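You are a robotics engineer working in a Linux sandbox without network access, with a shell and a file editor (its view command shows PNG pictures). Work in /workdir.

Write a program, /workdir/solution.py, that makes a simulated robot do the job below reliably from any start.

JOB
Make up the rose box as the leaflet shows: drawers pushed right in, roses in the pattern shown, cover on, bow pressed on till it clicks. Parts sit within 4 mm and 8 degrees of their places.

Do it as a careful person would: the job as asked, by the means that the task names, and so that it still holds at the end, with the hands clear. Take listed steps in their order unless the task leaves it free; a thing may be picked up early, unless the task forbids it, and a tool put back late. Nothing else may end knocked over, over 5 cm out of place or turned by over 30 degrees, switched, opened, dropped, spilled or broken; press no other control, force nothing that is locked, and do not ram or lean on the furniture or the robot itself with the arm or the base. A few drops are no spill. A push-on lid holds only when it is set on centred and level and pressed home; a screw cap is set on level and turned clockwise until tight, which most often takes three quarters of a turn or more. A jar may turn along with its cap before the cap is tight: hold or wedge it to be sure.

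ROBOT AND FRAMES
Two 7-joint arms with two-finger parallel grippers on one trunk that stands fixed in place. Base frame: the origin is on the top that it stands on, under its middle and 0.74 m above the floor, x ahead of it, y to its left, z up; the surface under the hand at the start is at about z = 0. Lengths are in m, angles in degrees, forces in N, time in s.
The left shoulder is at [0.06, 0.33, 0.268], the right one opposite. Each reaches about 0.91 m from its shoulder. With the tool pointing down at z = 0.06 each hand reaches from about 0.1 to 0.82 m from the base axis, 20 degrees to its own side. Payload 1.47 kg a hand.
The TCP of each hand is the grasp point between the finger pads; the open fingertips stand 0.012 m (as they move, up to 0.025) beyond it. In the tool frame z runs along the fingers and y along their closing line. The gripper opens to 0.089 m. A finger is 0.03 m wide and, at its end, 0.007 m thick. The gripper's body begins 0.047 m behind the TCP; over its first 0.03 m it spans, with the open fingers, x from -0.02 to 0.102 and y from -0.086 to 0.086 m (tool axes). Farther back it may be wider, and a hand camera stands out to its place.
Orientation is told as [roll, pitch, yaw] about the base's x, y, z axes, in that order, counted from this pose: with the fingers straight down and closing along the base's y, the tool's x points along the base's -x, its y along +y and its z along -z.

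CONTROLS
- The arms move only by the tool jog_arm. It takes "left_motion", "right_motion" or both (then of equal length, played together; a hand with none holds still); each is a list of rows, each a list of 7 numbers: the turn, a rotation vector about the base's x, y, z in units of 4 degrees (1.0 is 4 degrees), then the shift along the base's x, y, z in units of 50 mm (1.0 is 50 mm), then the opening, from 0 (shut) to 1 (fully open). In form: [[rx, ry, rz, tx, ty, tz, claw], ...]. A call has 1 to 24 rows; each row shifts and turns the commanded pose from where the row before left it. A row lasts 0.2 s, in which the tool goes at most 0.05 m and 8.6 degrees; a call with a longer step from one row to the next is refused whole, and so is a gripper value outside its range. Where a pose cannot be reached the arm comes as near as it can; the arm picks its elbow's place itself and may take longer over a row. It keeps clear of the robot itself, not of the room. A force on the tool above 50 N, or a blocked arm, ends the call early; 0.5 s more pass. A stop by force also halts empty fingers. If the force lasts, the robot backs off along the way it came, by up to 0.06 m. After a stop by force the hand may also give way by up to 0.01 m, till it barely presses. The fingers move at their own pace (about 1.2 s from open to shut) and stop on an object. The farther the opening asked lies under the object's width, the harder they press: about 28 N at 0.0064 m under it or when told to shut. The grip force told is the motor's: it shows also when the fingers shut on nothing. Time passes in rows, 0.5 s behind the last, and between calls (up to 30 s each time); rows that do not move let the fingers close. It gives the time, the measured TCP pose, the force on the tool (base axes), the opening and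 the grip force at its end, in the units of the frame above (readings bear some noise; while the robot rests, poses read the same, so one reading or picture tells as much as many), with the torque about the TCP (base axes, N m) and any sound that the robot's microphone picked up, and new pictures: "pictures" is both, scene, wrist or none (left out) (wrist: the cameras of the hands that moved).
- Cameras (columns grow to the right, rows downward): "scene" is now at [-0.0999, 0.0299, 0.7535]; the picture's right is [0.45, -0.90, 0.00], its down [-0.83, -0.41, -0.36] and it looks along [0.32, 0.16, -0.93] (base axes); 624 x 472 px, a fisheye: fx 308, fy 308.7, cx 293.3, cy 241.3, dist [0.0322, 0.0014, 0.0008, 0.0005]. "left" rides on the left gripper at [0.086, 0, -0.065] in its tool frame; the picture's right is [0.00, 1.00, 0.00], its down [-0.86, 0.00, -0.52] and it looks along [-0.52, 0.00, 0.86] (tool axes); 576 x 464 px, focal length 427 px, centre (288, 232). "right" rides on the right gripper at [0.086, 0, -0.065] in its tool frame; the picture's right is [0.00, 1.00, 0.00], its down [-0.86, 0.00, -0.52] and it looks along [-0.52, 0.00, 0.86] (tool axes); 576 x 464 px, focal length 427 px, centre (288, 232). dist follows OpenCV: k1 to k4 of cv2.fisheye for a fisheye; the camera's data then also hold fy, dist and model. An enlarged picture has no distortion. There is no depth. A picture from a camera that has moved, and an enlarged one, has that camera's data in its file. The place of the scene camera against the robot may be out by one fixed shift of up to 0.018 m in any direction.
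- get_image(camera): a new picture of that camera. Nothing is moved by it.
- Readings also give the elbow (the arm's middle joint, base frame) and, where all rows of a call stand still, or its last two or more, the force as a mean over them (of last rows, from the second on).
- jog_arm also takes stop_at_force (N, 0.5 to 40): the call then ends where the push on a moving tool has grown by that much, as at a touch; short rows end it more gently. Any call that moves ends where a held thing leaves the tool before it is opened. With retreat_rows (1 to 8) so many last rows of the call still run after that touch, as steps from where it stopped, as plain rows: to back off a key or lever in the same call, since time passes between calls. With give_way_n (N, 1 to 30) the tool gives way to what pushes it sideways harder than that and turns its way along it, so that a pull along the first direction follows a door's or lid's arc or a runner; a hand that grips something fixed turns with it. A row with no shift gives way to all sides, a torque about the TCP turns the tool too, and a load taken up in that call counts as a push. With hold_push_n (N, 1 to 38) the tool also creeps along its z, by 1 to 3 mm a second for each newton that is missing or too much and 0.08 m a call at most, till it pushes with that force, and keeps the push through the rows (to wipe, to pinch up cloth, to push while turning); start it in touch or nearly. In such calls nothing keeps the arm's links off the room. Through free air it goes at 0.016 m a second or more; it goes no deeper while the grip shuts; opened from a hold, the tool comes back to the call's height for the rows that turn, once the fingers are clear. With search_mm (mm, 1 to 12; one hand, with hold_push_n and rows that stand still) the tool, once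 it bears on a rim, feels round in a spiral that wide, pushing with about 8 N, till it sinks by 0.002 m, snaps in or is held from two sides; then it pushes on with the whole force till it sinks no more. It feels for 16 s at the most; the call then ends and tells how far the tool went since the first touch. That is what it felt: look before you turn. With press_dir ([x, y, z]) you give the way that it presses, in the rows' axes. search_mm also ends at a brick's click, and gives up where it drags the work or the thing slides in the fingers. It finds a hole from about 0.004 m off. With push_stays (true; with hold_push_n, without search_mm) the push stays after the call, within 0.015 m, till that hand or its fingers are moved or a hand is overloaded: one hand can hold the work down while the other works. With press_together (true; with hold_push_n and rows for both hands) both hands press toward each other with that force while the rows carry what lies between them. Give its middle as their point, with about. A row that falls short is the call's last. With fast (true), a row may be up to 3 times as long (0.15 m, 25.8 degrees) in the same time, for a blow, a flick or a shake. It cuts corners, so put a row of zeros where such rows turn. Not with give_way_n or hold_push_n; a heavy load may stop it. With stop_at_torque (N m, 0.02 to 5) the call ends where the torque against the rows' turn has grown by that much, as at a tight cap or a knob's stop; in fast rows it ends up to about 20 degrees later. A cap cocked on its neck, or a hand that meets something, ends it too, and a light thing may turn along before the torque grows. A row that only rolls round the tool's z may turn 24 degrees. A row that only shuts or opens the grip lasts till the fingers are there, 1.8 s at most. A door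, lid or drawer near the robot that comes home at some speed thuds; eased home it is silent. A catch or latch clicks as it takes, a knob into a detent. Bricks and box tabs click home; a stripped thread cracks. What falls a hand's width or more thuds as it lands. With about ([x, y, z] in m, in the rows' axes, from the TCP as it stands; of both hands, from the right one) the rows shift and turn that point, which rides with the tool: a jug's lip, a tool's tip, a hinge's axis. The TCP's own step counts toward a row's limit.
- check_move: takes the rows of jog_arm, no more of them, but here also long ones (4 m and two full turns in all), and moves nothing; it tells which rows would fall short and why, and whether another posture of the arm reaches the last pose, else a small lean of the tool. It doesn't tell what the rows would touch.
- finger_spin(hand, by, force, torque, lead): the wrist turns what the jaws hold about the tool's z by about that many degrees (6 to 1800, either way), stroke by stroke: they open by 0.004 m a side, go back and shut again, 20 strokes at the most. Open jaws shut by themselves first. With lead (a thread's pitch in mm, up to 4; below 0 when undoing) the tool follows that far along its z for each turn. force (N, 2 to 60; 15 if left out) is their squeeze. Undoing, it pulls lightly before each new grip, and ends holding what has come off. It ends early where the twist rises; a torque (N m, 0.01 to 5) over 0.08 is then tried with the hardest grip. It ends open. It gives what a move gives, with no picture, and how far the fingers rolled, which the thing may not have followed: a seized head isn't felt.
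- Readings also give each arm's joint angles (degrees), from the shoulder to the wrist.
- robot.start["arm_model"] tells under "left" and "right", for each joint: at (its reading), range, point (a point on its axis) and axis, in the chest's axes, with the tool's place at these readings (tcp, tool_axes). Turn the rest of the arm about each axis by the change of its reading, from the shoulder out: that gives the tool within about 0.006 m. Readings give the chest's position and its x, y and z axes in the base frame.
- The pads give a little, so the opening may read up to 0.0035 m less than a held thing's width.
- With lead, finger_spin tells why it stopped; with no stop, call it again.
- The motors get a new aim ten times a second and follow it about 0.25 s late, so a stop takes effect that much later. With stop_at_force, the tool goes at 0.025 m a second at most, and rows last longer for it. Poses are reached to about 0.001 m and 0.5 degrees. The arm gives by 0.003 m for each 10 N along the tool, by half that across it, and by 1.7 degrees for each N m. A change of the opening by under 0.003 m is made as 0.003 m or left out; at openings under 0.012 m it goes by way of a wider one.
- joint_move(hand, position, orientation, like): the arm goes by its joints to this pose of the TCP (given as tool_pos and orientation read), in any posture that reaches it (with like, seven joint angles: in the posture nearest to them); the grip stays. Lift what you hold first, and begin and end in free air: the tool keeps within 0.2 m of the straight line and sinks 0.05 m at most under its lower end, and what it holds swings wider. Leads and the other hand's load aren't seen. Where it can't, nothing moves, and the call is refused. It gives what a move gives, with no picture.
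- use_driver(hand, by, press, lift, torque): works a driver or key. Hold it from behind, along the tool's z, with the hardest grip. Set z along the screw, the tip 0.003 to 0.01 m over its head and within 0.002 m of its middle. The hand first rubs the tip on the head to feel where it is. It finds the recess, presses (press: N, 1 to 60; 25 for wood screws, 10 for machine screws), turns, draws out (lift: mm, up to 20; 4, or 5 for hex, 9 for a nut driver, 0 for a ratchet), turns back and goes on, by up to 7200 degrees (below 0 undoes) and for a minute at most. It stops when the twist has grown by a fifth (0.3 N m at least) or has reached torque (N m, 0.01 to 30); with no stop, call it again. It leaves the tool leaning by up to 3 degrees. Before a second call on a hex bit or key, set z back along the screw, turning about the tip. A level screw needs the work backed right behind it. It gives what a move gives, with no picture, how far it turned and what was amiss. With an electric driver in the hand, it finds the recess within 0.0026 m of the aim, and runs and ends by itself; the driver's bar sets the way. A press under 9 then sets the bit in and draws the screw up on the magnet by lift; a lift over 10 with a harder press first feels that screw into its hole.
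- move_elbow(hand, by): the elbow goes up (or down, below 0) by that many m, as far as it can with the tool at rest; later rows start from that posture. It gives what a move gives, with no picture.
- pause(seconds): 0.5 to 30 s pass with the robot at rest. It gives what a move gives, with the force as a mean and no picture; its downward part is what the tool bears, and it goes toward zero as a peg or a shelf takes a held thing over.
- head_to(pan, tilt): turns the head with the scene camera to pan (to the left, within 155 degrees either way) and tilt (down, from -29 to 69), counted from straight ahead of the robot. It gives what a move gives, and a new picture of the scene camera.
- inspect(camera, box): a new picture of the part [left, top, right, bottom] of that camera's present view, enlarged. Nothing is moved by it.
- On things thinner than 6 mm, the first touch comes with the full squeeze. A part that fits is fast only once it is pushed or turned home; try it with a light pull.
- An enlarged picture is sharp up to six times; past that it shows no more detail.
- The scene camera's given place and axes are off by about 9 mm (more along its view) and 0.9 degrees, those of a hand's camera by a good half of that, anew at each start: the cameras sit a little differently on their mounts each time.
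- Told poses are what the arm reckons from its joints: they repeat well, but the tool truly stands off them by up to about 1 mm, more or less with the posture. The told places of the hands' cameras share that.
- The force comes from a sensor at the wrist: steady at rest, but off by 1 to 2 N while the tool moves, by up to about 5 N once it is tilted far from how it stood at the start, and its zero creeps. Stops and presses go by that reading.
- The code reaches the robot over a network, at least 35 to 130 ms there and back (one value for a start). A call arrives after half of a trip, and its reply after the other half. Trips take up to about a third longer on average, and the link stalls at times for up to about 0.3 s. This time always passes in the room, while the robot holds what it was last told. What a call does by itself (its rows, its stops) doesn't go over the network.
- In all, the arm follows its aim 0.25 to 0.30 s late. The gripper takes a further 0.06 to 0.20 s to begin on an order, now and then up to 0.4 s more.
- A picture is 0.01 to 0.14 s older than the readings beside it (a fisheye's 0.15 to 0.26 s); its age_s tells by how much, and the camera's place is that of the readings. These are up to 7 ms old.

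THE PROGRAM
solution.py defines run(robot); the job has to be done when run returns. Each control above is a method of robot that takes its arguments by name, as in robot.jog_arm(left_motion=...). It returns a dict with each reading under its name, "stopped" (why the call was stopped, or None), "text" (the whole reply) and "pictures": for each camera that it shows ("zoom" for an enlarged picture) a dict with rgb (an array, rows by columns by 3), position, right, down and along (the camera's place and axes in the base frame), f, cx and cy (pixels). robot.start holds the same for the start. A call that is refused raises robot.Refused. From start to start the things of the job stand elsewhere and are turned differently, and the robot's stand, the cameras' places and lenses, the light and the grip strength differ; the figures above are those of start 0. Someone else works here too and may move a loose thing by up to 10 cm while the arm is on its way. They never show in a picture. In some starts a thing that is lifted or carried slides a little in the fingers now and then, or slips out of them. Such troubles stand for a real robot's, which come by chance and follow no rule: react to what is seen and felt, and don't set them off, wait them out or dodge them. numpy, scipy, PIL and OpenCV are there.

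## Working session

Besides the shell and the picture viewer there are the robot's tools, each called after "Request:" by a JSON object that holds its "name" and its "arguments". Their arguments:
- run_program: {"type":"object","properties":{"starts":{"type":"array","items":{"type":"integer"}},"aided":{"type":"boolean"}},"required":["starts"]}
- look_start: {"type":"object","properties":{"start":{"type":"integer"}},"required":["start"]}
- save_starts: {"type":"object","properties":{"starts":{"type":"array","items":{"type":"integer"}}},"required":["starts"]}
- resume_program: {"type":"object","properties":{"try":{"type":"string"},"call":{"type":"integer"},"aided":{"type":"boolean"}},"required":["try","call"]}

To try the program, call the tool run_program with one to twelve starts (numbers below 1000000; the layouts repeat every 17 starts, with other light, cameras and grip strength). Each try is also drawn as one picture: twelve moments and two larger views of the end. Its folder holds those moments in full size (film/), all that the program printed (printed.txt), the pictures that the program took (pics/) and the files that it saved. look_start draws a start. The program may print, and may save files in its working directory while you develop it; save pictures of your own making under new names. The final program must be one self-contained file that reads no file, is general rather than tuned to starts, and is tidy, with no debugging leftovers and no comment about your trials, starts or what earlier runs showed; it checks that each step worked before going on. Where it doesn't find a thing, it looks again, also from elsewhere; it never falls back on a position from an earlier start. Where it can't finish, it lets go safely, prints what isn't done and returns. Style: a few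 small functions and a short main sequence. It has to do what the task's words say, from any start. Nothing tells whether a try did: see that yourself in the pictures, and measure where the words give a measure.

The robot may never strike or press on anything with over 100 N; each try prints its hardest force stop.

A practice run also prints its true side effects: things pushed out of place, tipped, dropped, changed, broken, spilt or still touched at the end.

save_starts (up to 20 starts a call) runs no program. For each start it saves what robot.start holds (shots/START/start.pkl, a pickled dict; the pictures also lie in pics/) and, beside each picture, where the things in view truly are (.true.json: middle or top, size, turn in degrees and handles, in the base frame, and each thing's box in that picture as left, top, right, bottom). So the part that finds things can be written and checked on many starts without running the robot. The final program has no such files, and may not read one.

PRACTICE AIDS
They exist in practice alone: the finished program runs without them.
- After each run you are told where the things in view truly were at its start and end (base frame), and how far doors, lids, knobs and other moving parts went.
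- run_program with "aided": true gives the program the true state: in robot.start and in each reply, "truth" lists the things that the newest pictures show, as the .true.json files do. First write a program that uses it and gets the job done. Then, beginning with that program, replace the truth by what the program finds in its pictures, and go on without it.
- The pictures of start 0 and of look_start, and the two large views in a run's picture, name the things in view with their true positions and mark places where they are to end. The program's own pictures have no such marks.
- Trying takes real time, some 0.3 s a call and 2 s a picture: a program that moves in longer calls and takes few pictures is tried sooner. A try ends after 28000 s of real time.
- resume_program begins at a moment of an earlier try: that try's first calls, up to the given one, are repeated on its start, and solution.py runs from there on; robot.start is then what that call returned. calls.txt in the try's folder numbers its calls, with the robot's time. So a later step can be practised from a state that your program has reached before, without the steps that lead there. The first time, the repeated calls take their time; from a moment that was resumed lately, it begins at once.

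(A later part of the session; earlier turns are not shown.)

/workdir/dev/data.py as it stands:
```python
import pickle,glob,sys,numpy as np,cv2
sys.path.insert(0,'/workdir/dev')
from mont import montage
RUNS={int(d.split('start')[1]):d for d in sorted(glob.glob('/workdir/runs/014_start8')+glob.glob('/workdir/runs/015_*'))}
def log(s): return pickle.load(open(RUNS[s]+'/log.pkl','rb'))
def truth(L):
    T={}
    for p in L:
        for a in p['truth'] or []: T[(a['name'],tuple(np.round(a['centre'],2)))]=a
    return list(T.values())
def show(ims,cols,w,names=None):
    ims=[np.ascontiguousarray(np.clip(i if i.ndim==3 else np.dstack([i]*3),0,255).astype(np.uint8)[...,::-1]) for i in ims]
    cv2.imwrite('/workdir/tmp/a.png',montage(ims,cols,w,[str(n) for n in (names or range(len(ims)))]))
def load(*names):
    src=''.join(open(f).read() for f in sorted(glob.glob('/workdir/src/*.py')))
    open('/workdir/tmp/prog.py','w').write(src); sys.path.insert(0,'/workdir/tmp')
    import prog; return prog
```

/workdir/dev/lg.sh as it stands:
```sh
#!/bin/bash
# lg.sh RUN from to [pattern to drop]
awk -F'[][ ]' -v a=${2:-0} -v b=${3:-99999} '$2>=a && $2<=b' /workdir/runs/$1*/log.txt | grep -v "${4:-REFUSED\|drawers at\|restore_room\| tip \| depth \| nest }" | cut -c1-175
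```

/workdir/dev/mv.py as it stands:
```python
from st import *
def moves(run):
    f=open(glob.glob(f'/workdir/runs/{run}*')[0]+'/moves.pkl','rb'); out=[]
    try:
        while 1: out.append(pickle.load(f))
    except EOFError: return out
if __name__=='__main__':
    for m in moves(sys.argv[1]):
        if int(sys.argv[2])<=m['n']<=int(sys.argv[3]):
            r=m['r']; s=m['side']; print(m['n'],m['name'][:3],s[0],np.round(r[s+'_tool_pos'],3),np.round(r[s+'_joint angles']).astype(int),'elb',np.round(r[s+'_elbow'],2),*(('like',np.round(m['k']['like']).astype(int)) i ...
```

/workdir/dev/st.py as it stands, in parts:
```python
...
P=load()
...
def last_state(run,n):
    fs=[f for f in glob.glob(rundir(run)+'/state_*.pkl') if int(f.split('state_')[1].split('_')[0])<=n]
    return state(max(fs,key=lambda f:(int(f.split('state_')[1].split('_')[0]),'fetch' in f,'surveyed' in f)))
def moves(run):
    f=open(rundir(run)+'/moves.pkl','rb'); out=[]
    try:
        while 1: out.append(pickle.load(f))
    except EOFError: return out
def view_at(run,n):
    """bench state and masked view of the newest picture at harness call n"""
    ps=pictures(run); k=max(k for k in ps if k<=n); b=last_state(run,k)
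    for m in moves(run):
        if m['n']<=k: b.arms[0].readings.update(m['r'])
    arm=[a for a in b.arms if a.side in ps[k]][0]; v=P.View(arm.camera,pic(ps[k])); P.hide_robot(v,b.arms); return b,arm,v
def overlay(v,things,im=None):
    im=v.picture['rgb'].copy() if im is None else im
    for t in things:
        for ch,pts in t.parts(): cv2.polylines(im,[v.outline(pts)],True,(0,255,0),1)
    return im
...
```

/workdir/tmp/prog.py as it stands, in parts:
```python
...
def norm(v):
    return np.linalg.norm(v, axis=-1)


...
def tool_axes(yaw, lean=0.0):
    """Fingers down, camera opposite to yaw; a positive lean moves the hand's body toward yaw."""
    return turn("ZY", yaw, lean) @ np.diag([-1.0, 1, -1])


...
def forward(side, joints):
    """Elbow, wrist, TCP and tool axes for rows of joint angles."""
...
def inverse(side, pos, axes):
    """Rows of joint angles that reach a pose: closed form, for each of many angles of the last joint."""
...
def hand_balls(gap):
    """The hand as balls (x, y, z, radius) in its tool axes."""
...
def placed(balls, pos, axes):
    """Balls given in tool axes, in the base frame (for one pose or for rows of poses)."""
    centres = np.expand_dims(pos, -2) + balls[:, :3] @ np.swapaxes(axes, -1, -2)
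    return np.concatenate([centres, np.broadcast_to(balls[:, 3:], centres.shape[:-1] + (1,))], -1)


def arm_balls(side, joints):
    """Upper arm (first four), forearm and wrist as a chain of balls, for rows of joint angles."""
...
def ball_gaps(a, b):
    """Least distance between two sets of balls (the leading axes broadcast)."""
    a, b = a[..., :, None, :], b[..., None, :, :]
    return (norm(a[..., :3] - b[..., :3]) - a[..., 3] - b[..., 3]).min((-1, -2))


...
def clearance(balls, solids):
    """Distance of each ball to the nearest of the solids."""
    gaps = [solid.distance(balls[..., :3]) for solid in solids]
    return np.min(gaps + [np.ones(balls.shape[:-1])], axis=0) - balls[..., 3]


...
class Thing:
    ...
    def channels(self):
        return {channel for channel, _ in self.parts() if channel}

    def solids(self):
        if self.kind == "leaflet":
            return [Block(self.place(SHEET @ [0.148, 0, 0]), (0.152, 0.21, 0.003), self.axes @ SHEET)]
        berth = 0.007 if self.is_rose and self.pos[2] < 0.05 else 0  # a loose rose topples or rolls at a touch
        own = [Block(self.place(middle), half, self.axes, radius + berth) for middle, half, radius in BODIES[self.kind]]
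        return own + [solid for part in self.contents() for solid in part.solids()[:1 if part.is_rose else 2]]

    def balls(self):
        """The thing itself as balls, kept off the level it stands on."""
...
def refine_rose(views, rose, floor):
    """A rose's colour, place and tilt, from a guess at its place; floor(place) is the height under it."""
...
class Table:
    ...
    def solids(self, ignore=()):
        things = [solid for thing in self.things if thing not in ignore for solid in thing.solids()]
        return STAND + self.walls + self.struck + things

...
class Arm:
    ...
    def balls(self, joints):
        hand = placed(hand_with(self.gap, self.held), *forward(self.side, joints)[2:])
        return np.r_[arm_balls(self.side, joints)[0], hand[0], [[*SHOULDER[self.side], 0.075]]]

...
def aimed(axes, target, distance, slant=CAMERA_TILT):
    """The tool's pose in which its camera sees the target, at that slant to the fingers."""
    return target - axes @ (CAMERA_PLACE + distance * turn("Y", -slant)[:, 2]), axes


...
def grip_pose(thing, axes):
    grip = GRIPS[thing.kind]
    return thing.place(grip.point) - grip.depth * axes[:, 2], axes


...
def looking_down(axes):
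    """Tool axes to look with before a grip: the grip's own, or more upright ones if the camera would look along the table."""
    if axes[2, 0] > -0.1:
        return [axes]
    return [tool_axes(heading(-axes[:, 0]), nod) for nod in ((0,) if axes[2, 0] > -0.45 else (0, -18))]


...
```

```bash
cd /workdir; dev/lg.sh 035_start14 400 900 | grep -v "planted" | tail -50; cd dev; cat > k11.py <<'EOF'
from st import *
for d in sorted(glob.glob('/workdir/runs/03[3-9]*')+glob.glob('/workdir/runs/02[6-9]*')):
    if not glob.glob(d+'/moves.pkl'): continue
    ms=moves(d.split('/')[-1]); last=None
    for m in ms:
        s=m['side']; q=np.array(m['r'][s+'_joint angles']); p=m['r'][s+'_tool_pos']
        if m['name']=='jog_arm' and q[1]<-52 and p[2]<0.075 and (last is None or m['n']>last+12):
            last=m['n']; print(d.split('/')[-1],m['n'],s[0],np.round(p,2),q.round().astype(int))
EOF
python3 k11.py
```

```text
[411 681s] hover purple(0.380,0.097,0.053 y0 s0.91)<1.4,-0.7 t0> [-0.0005  0.0005  0.    ] 0.81
[424 699s] == fetch [4 6 7] real 568 cpu 59
[424 699s] plan white(0.378,0.154,0.053 y0 s0.78)<-0.7,-2.8 t0> left 4 1.1 180
[429 703s] hover white(0.380,0.156,0.053 y0 s0.74)<0.8,-1.1 t0> [-0.      0.0009  0.    ] 0.75
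[442 722s] == fetch [6 7] real 590 cpu 60
[442 722s] plan white(0.437,0.155,0.053 y0 s0.89)<-0.2,-1.1 t0> left 7 1.2 180
[447 727s] hover white(0.437,0.156,0.053 y0 s0.77)<-0.2,-0.5 t0> [-0.001  -0.0011  0.    ] 0.55
[460 745s] == fetch [6] real 611 cpu 61
[460 745s] plan red(0.495,0.214,0.053 y0 s0.91)<0.2,0.1 t0> left 6 1.1 180
[465 751s] hover red(0.495,0.213,0.053 y0 s0.94)<0.2,-0.9 t0> [-0.0007 -0.0002  0.    ] 0.86
[478 770s] == fetch [8 9 10 11] real 633 cpu 62
[478 770s] plan purple(0.438,0.097,0.053 y0 s0.97)<1.2,-0.8 t0> left 8 1.0 180
[483 776s] hover purple(0.436,0.097,0.053 y0 s0.89)<-1.1,-1.0 t0> [-0.0007 -0.0002  0.    ] 0.8
[496 795s] == fetch [9 10 11] real 655 cpu 62
[496 795s] plan purple(0.496,0.098,0.053 y0 s0.91)<1.3,-0.1 t0> left 11 0.8 180
[501 801s] hover purple(0.494,0.097,0.053 y0 s0.89)<-0.6,-1.1 t0> [-0.0013 -0.0011  0.    ] 0.85
[514 820s] == fetch [9 10] real 677 cpu 63
[514 820s] plan white(0.496,0.155,0.053 y0 s0.86)<0.7,-0.7 t0> left 10 1.2 180
[519 825s] hover white(0.495,0.155,0.053 y0 s0.74)<-0.0,-0.7 t0> [-0.0008 -0.0001  0.    ] 0.62
[532 843s] == fetch [9] real 700 cpu 63
[532 843s] TROUBLE no red rose is to be seen | fetch:2029 < complete:2060 < assemble:2073
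[583 927s] surveyed walls [0.71, 0.48, 2.0] missing {'red': 1} real 763s
[583 927s] == fetch [9] real 763 cpu 72
[583 927s] TROUBLE no red rose is to be seen | fetch:2029 < complete:2060 < assemble:2073
[605 956s] surveyed walls [0.71, 0.48, 2.0] missing {} real 788s
[605 956s] == fetch [9] real 788 cpu 77
[605 956s] plan red(0.074,0.232,0.046 y0 s0.56)<1.9,1.2 t0> left 9 9.3 135
[607 987s] TROUBLE a red rose is not where it was | hover:1478 < take:1483 < fetch:2038
[658 1063s] surveyed walls [0.71, 0.48, 2.0] missing {'red': 1} real 936s
[658 1063s] == fetch [9] real 936 cpu 156
[658 1063s] TROUBLE no red rose is to be seen | fetch:2029 < complete:2060 < assemble:2073
[675 1089s] surveyed walls [0.71, 0.48, 2.0] missing {} real 957s
[675 1089s] == fetch [9] real 957 cpu 161
[675 1089s] set aside red(0.074,0.232,0.046 y0 s0.54)<2.1,1.0 t0> left [0.21 0.13 0.02] 10.0 120
[679 1127s]    text: left hand out of reach, approached as far as the arm can: row 2 (row 2: the arm would meet the robot's body; short by 0.018 m and 0.0 degrees)
[680 1128s]    text: left hand out of reach, approached as far as the arm can: row 1 (row 1: the arm would meet the robot's body; short by 0.02 m and 0.0 degrees)
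[680 1128s] TROUBLE the left arm was held up | go:877 < hover:1473 < take:1483 < set_aside:1560
[740 1230s] surveyed walls [0.71, 0.48, 2.0] missing {'red': 1} real 1122s
[740 1230s] == fetch [9] real 1122 cpu 241
[740 1230s] TROUBLE no red rose is to be seen | fetch:2029 < complete:2060 < assemble:2073
[758 1256s] surveyed walls [0.71, 0.48, 2.0] missing {} real 1145s
[758 1256s] == fetch [9] real 1145 cpu 246
[758 1256s] set aside red(0.074,0.232,0.046 y0 s0.55)<2.3,0.9 t0> left [0.21 0.13 0.02] 10.6 120
[762 1294s]    text: left hand out of reach, approached as far as the arm can: row 2 (row 2: the arm would meet the robot's body; short by 0.018 m and 0.0 degrees)
[763 1295s]    text: left hand out of reach, approached as far as the arm can: row 1 (row 1: the arm would meet the robot's body; short by 0.021 m and 0.0 degrees)
[763 1295s] TROUBLE the left arm was held up | go:877 < hover:1473 < take:1483 < set_aside:1560
[820 1394s] surveyed walls [0.71, 0.48, 2.0] missing {'red': 1} real 1306s
[820 1394s] == fetch [9] real 1306 cpu 327
[820 1394s] TROUBLE no red rose is to be seen | fetch:2029 < complete:2060 < assemble:2073
[823 1398s] END real 1309s cpu 327s
026_start3 189 r [ 0.14 -0.12  0.04] [121 -52 -72 173 -67  55 114]
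027_start0 166 r [ 0.23 -0.27  0.03] [ 63 -85 -83 181 -83  85 -35]
```

```bash
cd /workdir; cat dev/why.py; ls runs/035_start14/state* | tail -32 | xargs -n1 basename | tr '\n' ' '; cd dev; timeout 500 python3 why.py 035_start14:675 0.074,0.232 | tail -40
```

```text
from st import *
def explain(move,ignore):
    t=move.arm.table; solids=t.solids(ignore)
    if not all(P.norm(pos - P.SHOULDER[move.arm.side]) < 0.88 for pos,_ in move.poses): return np.inf,'far'
    c=P.closeness(move,solids)
    if c+move.cost>=P.WORST_COST:
        hands=[P.hand_with(move.gap, move.held)] * max(len(move.poses) - 1, 1) + [P.hand_balls(move.gap)]
        balls=np.concatenate([P.placed(h,*p) for h,p in zip(hands,move.poses)])
        obs={'table':(balls[:,2]-balls[:,3]+0.003).min(),'wall':P.clearance(balls,t.walls).min(),'stand':P.clearance(balls,P.STAND).min()}
        for th in t.things:
            if th not in ignore: obs[th.kind]=min(obs.get(th.kind,1),P.clearance(balls,th.solids()).min())
        k=min(obs,key=obs.get); return np.inf,(k if obs[k]<0.003 else 'clutter')
    for i,p in enumerate(move.poses):
        q=P.inverse(move.arm.side,*p)
        if not len(q): return np.inf,f'ik{i}'
        if not np.isfinite(move.arm.posture_cost(q,solids).min()):
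            return np.inf,f'links{i}'+('W' if np.isfinite(move.arm.posture_cost(q,[s for s in solids if s not in t.walls]).min()) else '')
    pc=move.arm.choose_postures(move,solids)
    return move.cost+c+pc,('ok' if move.cost+c+pc<P.WORST_COST else 'drift' if not np.isfinite(pc) else 'dear')
from collections import Counter
def summary(moves,ignore):
    r=[explain(m,ignore) for m in moves]
    return (round(min(x[0] for x in r),1),dict(Counter(x[1] for x in r))) if r else None
def why(b,th,seats=None):
    seats=seats or P.seats_for(th,b.table.box.open_seats(range(16)))[:1]
    for arm in b.arms:
        for c,held in P.holds(th):
            tk=summary(P.take_moves(arm,held,th),[th])
            st_=summary([m for s in seats for m in P.seat_moves(arm,held,s)],[th]) if tk else None
            if tk and (np.isfinite(tk[0]) or '-v' in sys.argv and st_): print(arm.side[0],round(np.degrees(np.arctan2(held.axes[0,2],-held.axes[2,2]))),'take',float(tk[0]),tk[1],'seat',st_ and float(st_[0]))
if __name__=='__main__':
    run,n=sys.argv[1].split(':'); b=last_state(run,int(n)); xy=np.array(eval(sys.argv[2]))
    th=min(b.table.things,key=lambda t:P.norm(t.pos[:2]-xy)); print(th.kind,th.pos.round(3),round(th.tilt),round(P.heading(th.axes[:,2 if th.is_rose else 0])))
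    why(b,th)
state_532_fetch.pkl state_533_survey.pkl state_583_fetch.pkl state_583_restore_room.pkl state_583_surveyed.pkl state_584_survey.pkl state_605_fetch.pkl state_605_restore_room.pkl state_605_surveyed.pkl state_608_survey.pkl state_658_fetch.pkl state_658_restore_room.pkl state_658_surveyed.pkl state_659_survey.pkl state_675_fetch.pkl state_675_restore_room.pkl state_675_surveyed.pkl state_681_survey.pkl state_72_make_room.pkl state_72_surveyed.pkl state_740_fetch.pkl state_740_restore_room.pkl state_740_surveyed.pkl state_741_survey.pkl state_758_fetch.pkl state_758_restore_room.pkl state_758_surveyed.pkl state_764_survey.pkl state_820_fetch.pkl state_820_restore_room.pkl state_820_surveyed.pkl state_99_fetch.pkl red [0.074 0.232 0.046] 0 0
l -45 take 4.0 {'stand': 34, 'links0W': 5, 'ik0': 5, 'links0': 1, 'ok': 3} seat 1.9
l -60 take 5.3 {'stand': 34, 'links0W': 5, 'ik0': 5, 'links0': 1, 'drift': 2, 'ok': 1} seat None
l 45 take 9.2 {'links1W': 4, 'stand': 15, 'links0': 2, 'dear': 1, 'drift': 2} seat 1.6
l 60 take 4.8 {'ok': 3, 'stand': 11, 'wall': 4, 'links0': 2, 'drift': 3, 'links1': 1} seat None
```

View /workdir/runs/035_start14/film.png

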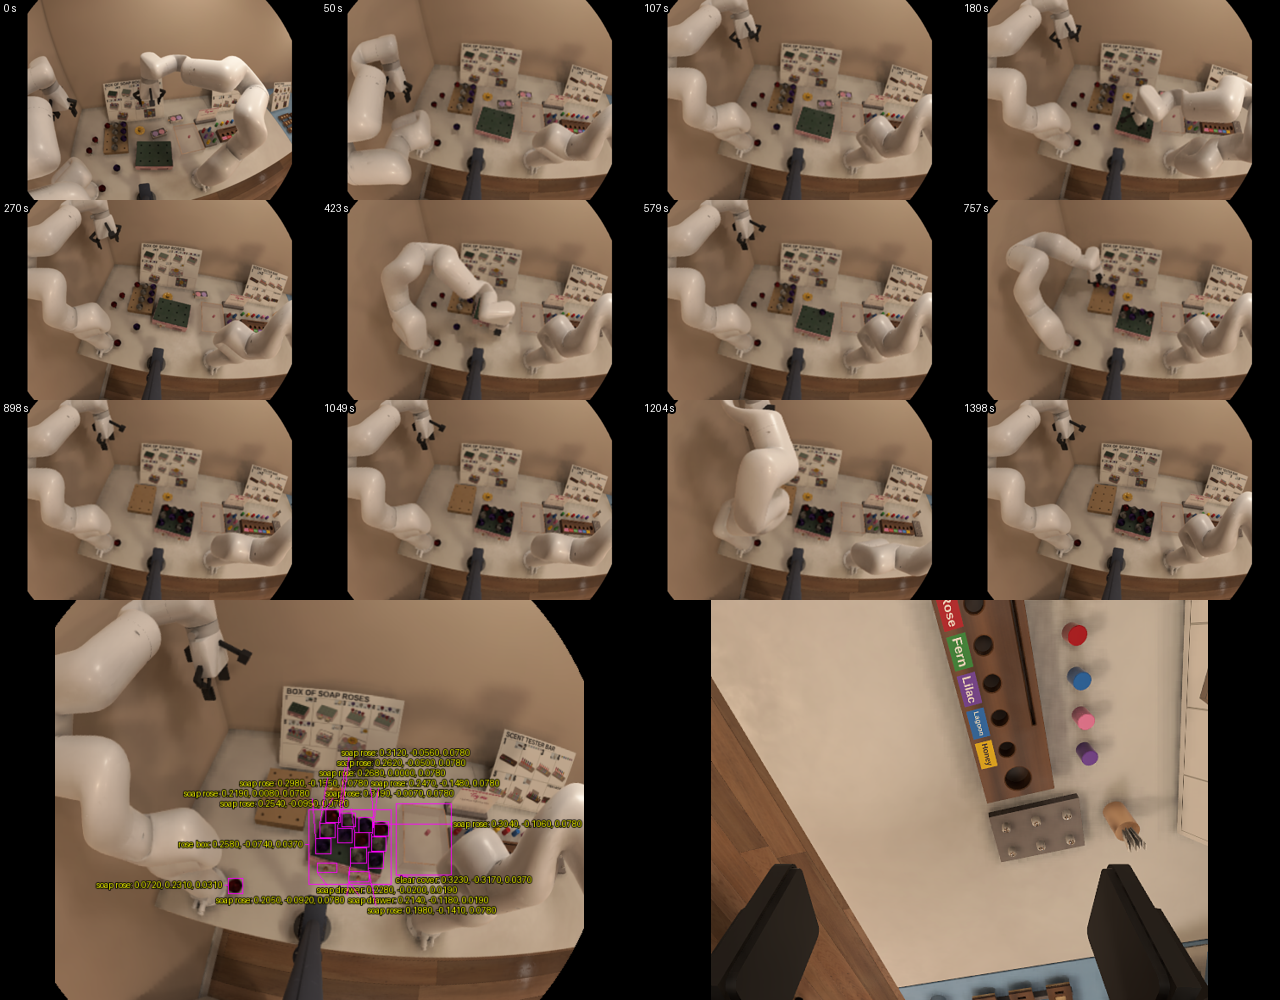

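```bash
cd /workdir/dev; timeout 500 python3 why.py 035_start14:675 0.074,0.232 -v | tail -40; python3 mv.py 035_start14 676 681; python3 mv.py 035_start14 605 608;  python3 mv.py 035_start14 208 212; cd ..; dev/lg.sh 035_start14 60 260 | grep -v planted | head -30
```

```text
red [0.074 0.232 0.046] 0 0
r 0 take inf {'stand': 24} seat 0.7
r -15 take inf {'stand': 16, 'links0': 8} seat 0.6
r -30 take inf {'stand': 30, 'links0': 18} seat 0.7
r 15 take inf {'stand': 24} seat 0.7
r -45 take inf {'stand': 34, 'links0': 14} seat 1.9
r 30 take inf {'stand': 18, 'links0': 6} seat 1.0
r 45 take inf {'links0': 9, 'stand': 15} seat 1.5
l 0 take inf {'stand': 24} seat 0.7
l -15 take inf {'stand': 16, 'ik0': 8} seat 0.7
l -30 take inf {'stand': 30, 'links0W': 4, 'ik0': 8, 'links0': 3, 'drift': 3} seat 0.8
l 15 take inf {'stand': 24} seat 0.8
l -45 take 4.0 {'stand': 34, 'links0W': 5, 'ik0': 5, 'links0': 1, 'ok': 3} seat 1.9
l -60 take 5.3 {'stand': 34, 'links0W': 5, 'ik0': 5, 'links0': 1, 'drift': 2, 'ok': 1} seat None
l 30 take inf {'stand': 18, 'links0W': 4, 'links0': 2} seat 1.0
l 45 take 9.2 {'links1W': 4, 'stand': 15, 'links0': 2, 'dear': 1, 'drift': 2} seat 1.6
l 60 take 4.8 {'ok': 3, 'stand': 11, 'wall': 4, 'links0': 2, 'drift': 3, 'links1': 1} seat None
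676 joi l [0.538 0.329 0.444] [ -2   5   3  75   0 100 168] elb [0.14 0.33 0.55] like [  0   5   0  75   0 100 168] 
677 joi l [0.158 0.232 0.114] [108  30 -89 148  30 100 166] elb [0.06 0.17 0.52] like [108  27 -89 149  29  99 168] 
679 jog l [0.13  0.232 0.106] [115  35 -92 153  34 101 163] elb [0.04 0.16 0.51] [0.3 0.3 0. ] 0.0884 
680 jog l [0.128 0.231 0.106] [116  35 -92 154  35 101 163] elb [0.03 0.16 0.51] [0.1 0.1 0.2] 0.0884 
681 jog l [0.128 0.231 0.2  ] [ 126   51 -112  148   28  124  155] elb [-0.03  0.13  0.47] [-0.1  0.4 -0.1] 0.0884 
606 joi l [0.108 0.197 0.142] [ 18 -67  42 167  33  94 -18] elb [-0.19  0.37  0.42] like [ 18 -67  42 167  33  94 -18] 
608 jog l [0.108 0.198 0.201] [ 16 -68  34 159  26 102 -18] elb [-0.19  0.37  0.42] [ 0.   0.3 -0.2] 0.0884 
208 joi l [-0.022  0.414  0.312] [-117  -97    3  158   -8  101   30] elb [0.2  0.07 0.29] like [-117  -96    3  158   -8  101   30] 
210 joi l [0.266 0.268 0.652] [-66 -35  78  80 -60 139  44] elb [0.04 0.16 0.51] like [-118  -93   20   87    2  103  -11] 
211 joi l [0.471 0.33  0.41 ] [ -43  -14   36   99    8   93 -143] elb [0.06 0.29 0.56] like [ -49  -15   40   99   10   93 -144] 
212 joi r [ 0.311 -0.089  0.225] [ 32 -36   0 155  33  49 -78] elb [-0.05 -0.4   0.54] like [ 32 -36   0 156  33  49 -78] 
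[72 143s] surveyed walls [0.71, 0.48, 2.0] missing {'red': 1} real 118s
[72 143s] == make_room real 118 cpu 14
[72 143s] room 3.9 [0.06 0.03 0.  ] [drawer(0.413,-0.134,0.000 y11 s0.59)<-0.2,0.6 -0.4>] right 4
[72 143s] set aside drawer(0.413,-0.134,0.000 y11 s0.59)<-0.2,0.6 -0.4> right [ 0.45 -0.13  0.  ] 1.7 180
[77 154s] hover drawer(0.413,-0.135,0.000 y11 s0.67)<-0.2,-0.4 -0.4> [0.0002 0.0004 0.    ] 0.58
[99 188s] == fetch [12 13] real 155 cpu 18
[99 188s] plan drawer(0.450,-0.130,0.000 y0 s0.00)<0.0,-0.5 0.0> right 12 2.2 180
[105 193s] hover drawer(0.450,-0.131,0.000 y-1 s0.68)<0.4,-1.0 -0.6> [-0.0002  0.      0.    ] 0.58
[112 204s] check_box 0.0007 0.31
[115 212s] regrip 0.002
[125 226s] drawer out 0.0427 -0.0
[135 244s] drawer out 0.0003 0.0007
[135 244s] == fetch [13] real 199 cpu 19
[135 244s] plan drawer(0.517,-0.286,0.000 y-176 s0.60)<0.0,0.3 0.2> right 13 2.5 180
[141 250s] hover drawer(0.516,-0.287,0.000 y-176 s0.65)<-0.2,-0.3 -0.4> [-0.0004 -0.0002  0.    ] 0.45
[146 258s]    text: stopped in row 2 (right hand): the held thing left the tool; the commanded pose is now the measured one
[146 258s] TROUBLE the right hand has lost hold of the drawer | call:841 < jog:858 < go:872 < take:1500
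[211 364s] surveyed walls [0.71, 0.48, 2.0] missing {} real 293s
[211 364s] == make_room real 293 cpu 35
[211 364s] room 0.9 [0. 0. 0.] [] right 1
[211 364s] == fetch [13] real 294 cpu 35
[211 364s] plan drawer(0.514,-0.254,0.000 y-172 s0.65)<-0.6,-3.7 0.6> right 13 2.9 180
[217 376s] hover drawer(0.515,-0.251,0.000 y-174 s0.66)<-0.2,-0.5 -0.6> [-0.0008 -0.0006  0.    ] 0.48
[224 385s] check_box 0.0022 0.26
[234 403s] drawer out 0.0419 -0.0012
[245 428s] drawer out 0.001 -0.005
```

```bash
cd /workdir/dev; cat > k12.py <<'EOF'
from st import *
b=last_state('035_start14',675); t=b.table
th=min(t.things,key=lambda x:P.norm(x.pos[:2]-[0.074,0.232])); solids=t.solids([th])
arm=b.arms[0]; print(arm.side,'other home',arm.other.home.postures[0].round())
def comps(arm,q):
    links=P.arm_balls(arm.side,q); hand=P.hand_balls(P.FULL_GAP); hand=P.placed(hand[hand[:,3]>0.014],*P.forward(arm.side,q)[2:])
    ob=arm.other.balls(arm.other.home.postures[0])
    return np.array([P.clearance(links[:,3:],solids).min(1),(links[:,3:,2]-links[:,3:,3]).min(1)-0.03,P.ball_gaps(links,ob)-0.03,P.ball_gaps(hand,ob)-0.03,P.ball_gaps(hand,links[:,:4])-0.008,P.clearance(hand,[P.BEHIND]).min(1)]).T
def best(pose):
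    q=P.inverse(arm.side,*pose)
    if not len(q): return 'ik'
    c=comps(arm,q); i=c.min(1).argmax(); return f"{['sol','tab','links-o','hand-o','self','beh'][c[i].argmin()]}{1000*c[i].min():.0f}"
for nod in (-45,-30,-15,30,45):
    for yaw in range(0,360,15):
        axes=P.tool_axes(yaw,nod); pos,_=P.grip_pose(th,axes)
        hb=P.placed(P.hand_balls(0.05),pos,axes); g=P.clearance(hb,solids).min()
        if g>-0.003:
            print(nod,yaw,round(g*1000),'grip',best((pos,axes)),'hover',best((pos+0.04*P.UP,axes)),'lift',best((pos+0.095*P.UP,axes)),'own',best(P.aimed(axes,th.pos,0.2)),'up',[best(P.aimed(s,th.pos,0.2)) for s in P.looking_down(axes)])
EOF
python3 k12.py
```

```text
right other home [-25. -12.  21.  99.   4.  92. -94.]
-45 15 4 grip hand-o26 hover hand-o-2 lift hand-o-26 own beh19 up ['hand-o-85', 'hand-o-38']
-45 30 11 grip beh-8 hover beh-8 lift hand-o-21 own beh-45 up ['hand-o-85', 'hand-o-34']
-45 45 13 grip beh-48 hover beh-48 lift beh-48 own beh-100 up ['hand-o-89', 'hand-o-31']
-45 105 33 grip sol15 hover hand-o1 lift hand-o-22 own beh5 up ['hand-o-84', 'hand-o-35']
-45 120 25 grip hand-o26 hover hand-o-3 lift hand-o-27 own beh27 up ['hand-o-87', 'hand-o-39']
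-45 135 19 grip hand-o22 hover hand-o-8 lift hand-o-33 own hand-o47 up ['hand-o-93', 'hand-o-44']
-45 150 14 grip hand-o18 hover hand-o-13 lift hand-o-40 own hand-o39 up ['hand-o-99', 'hand-o-50']
-45 165 11 grip hand-o13 hover hand-o-19 lift hand-o-48 own hand-o30 up ['hand-o-106', 'hand-o-58']
-45 180 5 grip hand-o9 hover hand-o-25 lift hand-o-57 own hand-o21 up ['hand-o-111', 'hand-o-65']
-30 30 10 grip hand-o3 hover hand-o-28 lift hand-o-52 own beh-9 up ['hand-o-85', 'hand-o-34']
-30 45 12 grip beh-8 hover hand-o-27 lift hand-o-50 own beh-49 up ['hand-o-89', 'hand-o-31']
-30 60 16 grip beh-24 hover hand-o-26 lift hand-o-49 own beh-80 up ['hand-o-91', 'hand-o-30']
-30 75 20 grip beh-22 hover hand-o-26 lift hand-o-49 own beh-74 up ['hand-o-91', 'hand-o-30']
-30 90 30 grip beh-3 hover hand-o-27 lift hand-o-50 own beh-34 up ['hand-o-88', 'hand-o-32']
-30 105 31 grip hand-o3 hover hand-o-29 lift hand-o-53 own hand-o7 up ['hand-o-84', 'hand-o-35']
-30 120 23 grip hand-o0 hover hand-o-31 lift hand-o-56 own hand-o2 up ['hand-o-87', 'hand-o-39']
-30 135 17 grip hand-o-6 hover hand-o-34 lift hand-o-60 own hand-o-4 up ['hand-o-93', 'hand-o-44']
-30 150 12 grip hand-o-14 hover hand-o-37 lift hand-o-65 own hand-o-12 up ['hand-o-99', 'hand-o-50']
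-30 165 10 grip hand-o-22 hover hand-o-41 lift hand-o-71 own hand-o-21 up ['hand-o-106', 'hand-o-58']
-15 45 9 grip hand-o-41 hover hand-o-49 lift hand-o-81 own hand-o-42 up ['hand-o-89']
-15 60 15 grip hand-o-40 hover hand-o-49 lift hand-o-82 own hand-o-41 up ['hand-o-91']
-15 75 14 grip hand-o-40 hover hand-o-49 lift hand-o-82 own hand-o-41 up ['hand-o-91']
-15 90 13 grip hand-o-41 hover hand-o-49 lift hand-o-81 own hand-o-42 up ['hand-o-88']
-15 105 13 grip hand-o-44 hover hand-o-50 lift hand-o-80 own hand-o-45 up ['hand-o-84']
-15 120 14 grip hand-o-48 hover hand-o-55 lift hand-o-79 own hand-o-48 up ['hand-o-87']
-15 135 15 grip hand-o-54 hover hand-o-61 lift hand-o-78 own hand-o-53 up ['hand-o-93']
-15 150 11 grip hand-o-60 hover hand-o-68 lift hand-o-84 own hand-o-58 up ['hand-o-99']
30 210 8 grip hand-o-24 hover hand-o-63 lift hand-o-92 own hand-o-75 up ['hand-o-75']
30 225 2 grip hand-o-24 hover hand-o-64 lift hand-o-96 own hand-o-73 up ['hand-o-73']
30 240 -3 grip beh-24 hover hand-o-64 lift hand-o-95 own hand-o-71 up ['hand-o-71']
30 315 -3 grip hand-o-20 hover hand-o-55 lift hand-o-78 own hand-o-79 up ['hand-o-79']
30 330 2 grip hand-o-17 hover hand-o-51 lift hand-o-71 own hand-o-80 up ['hand-o-80']
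30 345 8 grip hand-o-22 hover hand-o-47 lift hand-o-65 own hand-o-80 up ['hand-o-80']
45 0 5 grip hand-o-23 hover hand-o-59 lift hand-o-80 own hand-o-59 up ['hand-o-59']
45 195 4 grip hand-o-18 hover hand-o-52 lift hand-o-69 own hand-o-24 up ['hand-o-24']
45 210 11 grip hand-o-17 hover hand-o-50 lift hand-o-66 own beh-33 up ['beh-33']
45 225 13 grip beh-48 hover hand-o-48 lift hand-o-63 own beh-83 up ['beh-83']
45 285 32 grip hand-o-17 hover hand-o-50 lift hand-o-67 own hand-o-20 up ['hand-o-20']
45 300 25 grip hand-o-19 hover hand-o-52 lift hand-o-69 own hand-o-26 up ['hand-o-26']
45 315 19 grip hand-o-20 hover hand-o-54 lift hand-o-72 own hand-o-33 up ['hand-o-33']
45 330 14 grip hand-o-21 hover hand-o-56 lift hand-o-75 own hand-o-41 up ['hand-o-41']
45 345 11 grip hand-o-22 hover hand-o-58 lift hand-o-78 own hand-o-49 up ['hand-o-49']
```

```bash
cd /workdir/dev; cat > k13.py <<'EOF'
from st import *
ims=[]
for n in (607,678):
    b,arm,v=view_at('035_start14',n); t=b.table
    th=min(t.things,key=lambda x:P.norm(x.pos[:2]-[0.074,0.232]))
    s=P.refine_rose([v],th,t.floor); print(n,s.kind,s.pos.round(3),round(s.tilt),round(s.score,2))
    im=overlay(v,[th]); seen=v.channels['seen'] if hasattr(v,'channels') else None
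    ims.append(im)
    if seen is not None: ims.append((im*(0.4+0.6*cv2.resize(np.float32(seen),im.shape[1::-1]))[...,None]).astype(np.uint8))
show(ims,2,500)
q=np.array([[116,35,-92,154,35,101,163.]]); arm=b.arms[1]
links=P.arm_balls('left',q); hand=P.placed(P.hand_balls(P.FULL_GAP),*P.forward('left',q)[2:])
print(links[0].round(3))
for i,s in enumerate(P.STAND): print(i,P.clearance(links[:,3:],[s]).min().round(3),P.clearance(hand,[s]).min().round(3))
print(P.ball_gaps(hand,links[:,:4]),P.ball_gaps(hand,links[:,6:8]),P.ball_gaps(links[:,-1:],links[:,:3]))
EOF
python3 k13.py; cat ../src/15_camera.py
```

```text
607 red [0.074 0.233 0.046] 0 0.39
678 red [0.071 0.23  0.046] 0 0.9
[[ 0.06   0.33   0.268  0.06 ]
 [-0.003  0.361  0.268  0.06 ]
 [ 0.02   0.248  0.399  0.06 ]
 [ 0.034  0.157  0.509  0.07 ]
 [ 0.063  0.223  0.56   0.05 ]
 [ 0.166  0.201  0.516  0.05 ]
 [ 0.17   0.148  0.444  0.06 ]
 [ 0.239  0.179  0.364  0.06 ]
 [ 0.303  0.208  0.289  0.075]]
0 0.059 0.175
1 0.335 0.176
2 0.264 0.139
3 0.254 0.05
4 0.14 0.013
5 0.514 0.431
6 0.408 0.425
[0.0563851] [0.06307698] [0.13797028]


# ---------------------------------------------------------------- pictures

def ramp(value, none, full):
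    return ((value - none) / (full - none)).clip(0, 1)


def texture(light):
    """How much fine detail there is round each pixel."""
    level = np.log(light + 0.04)
    detail = cv2.GaussianBlur(abs(level - cv2.GaussianBlur(level, (0, 0), 2)), (0, 0), 1.5)
    return cv2.erode(cv2.dilate(detail, np.ones((3, 3))), np.ones((9, 9)))


# How much a pixel looks like something, from its log red/green (a), log blue/green (b) and lightness.
CHANNELS = {
    "light": lambda a, b, light: light,
    "red": lambda a, b, light: ramp(a - abs(b), 0.35, 0.6),
    "purple": lambda a, b, light: ramp(b, 0.2, 0.4) * ramp(a, 0, 0.1) * ramp(light, 0.6, 0.45),
    "white": lambda a, b, light: (ramp(np.hypot(a, 0.7 * b), 0.26, 0.17) * (0.6 + 0.4 * ramp(light, 0.85, 0.6))
                                  * ramp(light, 0.05, 0.09) * ramp(texture(light), 0.006, 0.014)
                                  * ramp(-a - 0.5 * b, 0.15, 0.07)),
    "green": lambda a, b, light: ramp(-a - b, 0.45, 0.65) * ramp(-a, 0.1, 0.2),
    "foam": lambda a, b, light: ramp(-a - 0.5 * b, 0.05, 0.17) * ramp(light, 0.8, 0.6),
    "yellow": lambda a, b, light: ramp(-b - a, 0.17, 0.33) * ramp(-b, 0.28, 0.42) * ramp(a, -0.1, 0),
    "pink": lambda a, b, light: ramp(a, 0.12, 0.22) * ramp(b, 0, 0.08) * ramp(a - b, 0, 0.08) * ramp(light, 0.2, 0.3),
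    "lilac": lambda a, b, light: ramp(b - a, 0, 0.08) * ramp(b, 0.1, 0.2) * ramp(light, 0.2, 0.3) * ramp(a, 0, 0.05),
    "peg": lambda a, b, light: ramp(abs(a - 0.44), 0.2, 0.1) * ramp(abs(b - 0.15), 0.15, 0.08) * ramp(light, 0.3, 0.4),
    "copper": lambda a, b, light: ramp(a - b, 0, 0.4),
    "brown": lambda a, b, light: ramp(a - b, 0.3, 0.45) * ramp(-b, 0.12, 0.22),
    "wall": lambda a, b, light: ramp(a - b, 0.1, 0.22),
    "cream": lambda a, b, light: ramp(light, 0.35, 0.8),
    "dim": lambda a, b, light: ramp(light, 0.72, 0.45),
    "ink": lambda a, b, light: ramp(light, 0.8, 0.55),
    "other": lambda a, b, light: np.maximum(ramp(texture(light), 0.01, 0.03), ramp(light, 0.45, 0.35)),
}


def square(middle, count, step):
    """A level grid of points round the middle: rows go along x, columns along y."""
    offsets = np.arange(-count, count + 1) * step
    return middle + np.stack(np.broadcast_arrays(offsets[:, None], offsets[None], 0.0), -1)


class Camera:
    """A camera with what has been learnt of it: how it sits on its mount, and its colour cast."""

    def __init__(self):
        self.mount = np.zeros(7)  # turn (radians) and shift in its own axes, share of focal length
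        self.casts = []

    def white(self, rgb):
        """The table's colour in a picture: the bright part of it, with the cast of the first pictures."""
        pixels = rgb[::6, ::6].reshape(-1, 3)
        low, high = np.percentile(pixels[:, 1], [72, 94])
        bright = np.median(pixels[(pixels[:, 1] >= low) & (pixels[:, 1] <= high)], axis=0)
        self.casts.append(bright)
        usual = np.median(self.casts[:9], axis=0)
        return usual * max(bright[1] / usual[1], 0.85)


class View:
    """A picture, and the way between its pixels and the base frame."""

    def __init__(self, camera, picture):
        self.camera, self.picture = camera, picture
        rgb = cv2.GaussianBlur(np.asarray(picture["rgb"], np.float32), (0, 0), 0.8)
        rgb /= camera.white(rgb)
        red, green, blue = np.log(rgb + 0.04).transpose(2, 0, 1)
        self.colour = red - green, blue - green, rgb.mean(2)
        self.channels = {"seen": (np.asarray(picture["rgb"]).max(2) > 0).astype(np.float32)}
        self.channels["seen"] = cv2.morphologyEx(self.channels["seen"], cv2.MORPH_CLOSE, np.ones((9, 9)))
        self.centre = np.array([picture["cx"], picture["cy"]])
        self.told_axes = np.array([picture["right"], picture["down"], picture["along"]], float).T

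    eye = property(lambda self: self.picture["position"] + self.told_axes @ self.camera.mount[3:6])
    axes = property(lambda self: self.told_axes @ Rotation.from_rotvec(self.camera.mount[:3]).as_matrix())
    focal = property(lambda self: self.picture["f"] * (1 + self.camera.mount[6]))

    def pixels(self, points):
        local = (points - self.eye) @ self.axes
        return self.centre + self.focal * local[..., :2] / local[..., 2:].clip(1e-3)

    def rays(self, pixels):
        flat = (np.asarray(pixels, float) - self.centre) / self.focal
        return unit(np.concatenate([flat, np.ones_like(flat[..., :1])], -1) @ self.axes.T)

    def onto(self, points, z):
        """Where the points appear on a level plane."""
        return self.eye + (points - self.eye) * (z - self.eye[2]) / (points - self.eye)[..., 2:]

    def channel(self, name):
        if name not in self.channels:
            self.channels[name] = CHANNELS[name](*self.colour).astype(np.float32)
        return self.channels[name]

    def sample(self, name, points):
        """A channel's values at a grid of points."""
        border = cv2.BORDER_CONSTANT if name == "seen" else cv2.BORDER_REPLICATE
        where = self.pixels(points).clip(-9, 9999).astype(np.float32)
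        return cv2.remap(self.channel(name), where, None, cv2.INTER_LINEAR, borderMode=border)

    def outline(self, points):
        return cv2.convexHull(self.pixels(points).clip(-9999, 9999).astype(np.int32))

    def shows(self, point, radius):
        """Whether the picture holds all of a level disc."""
        return self.sample("seen", square(point, 4, radius / 4)).mean() > 0.9

    def hide(self, balls):
        """Marks what lies behind the hull of some balls as not seen."""
        balls = balls[(balls[:, :3] - self.eye) @ self.axes[:, 2] > balls[:, 3]]
        if len(balls):
            rim = turn("Z", np.arange(0, 360, 30))[:, :, 0] @ self.axes.T
            points = balls[:, None, :3] + (1.15 * balls[:, None, 3:] + 0.002) * rim
            cv2.fillConvexPoly(self.channels["seen"], self.outline(points.reshape(-1, 3)), 0)

    def without(self, things, margin):
        """The same view with some things marked as not seen."""
        view = copy(self)
        view.channels = {**self.channels, "seen": self.channels["seen"].copy()}
        for thing in things:
            view.hide(np.concatenate([solid.corners() for solid in thing.solids()]) + [0, 0, 0, margin])
        return view


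def flatten(pictures, step=0.0015):
    """Joins pictures that were taken from one place into one that looks straight down on the table."""
    grid = square(np.array([0.38, 0.22, 0]), int(0.82 / step), step)
    grid = grid[abs(grid[:, 0, 0] - 0.4) < 0.47]
    rgb, nearest = np.zeros(grid.shape, np.uint8), np.ones(grid.shape[:2])
    for picture in pictures:
        view = View(Camera(), picture)
        pixels = view.pixels(grid).astype(np.float32)
        off = abs(2 * pixels / picture["rgb"].shape[1::-1] - 1).max(-1) + 0.01
        rgb[off < nearest] = cv2.remap(picture["rgb"], pixels, None, cv2.INTER_LINEAR)[off < nearest]
        nearest = np.minimum(nearest, off)
    row, column = (view.eye - grid[0, 0])[:2] / step
    return dict(rgb=rgb, position=view.eye, right=(0, 1, 0), down=(1, 0, 0), along=(0, 0, -1),
                f=view.eye[2] / step, cx=column, cy=row)
```

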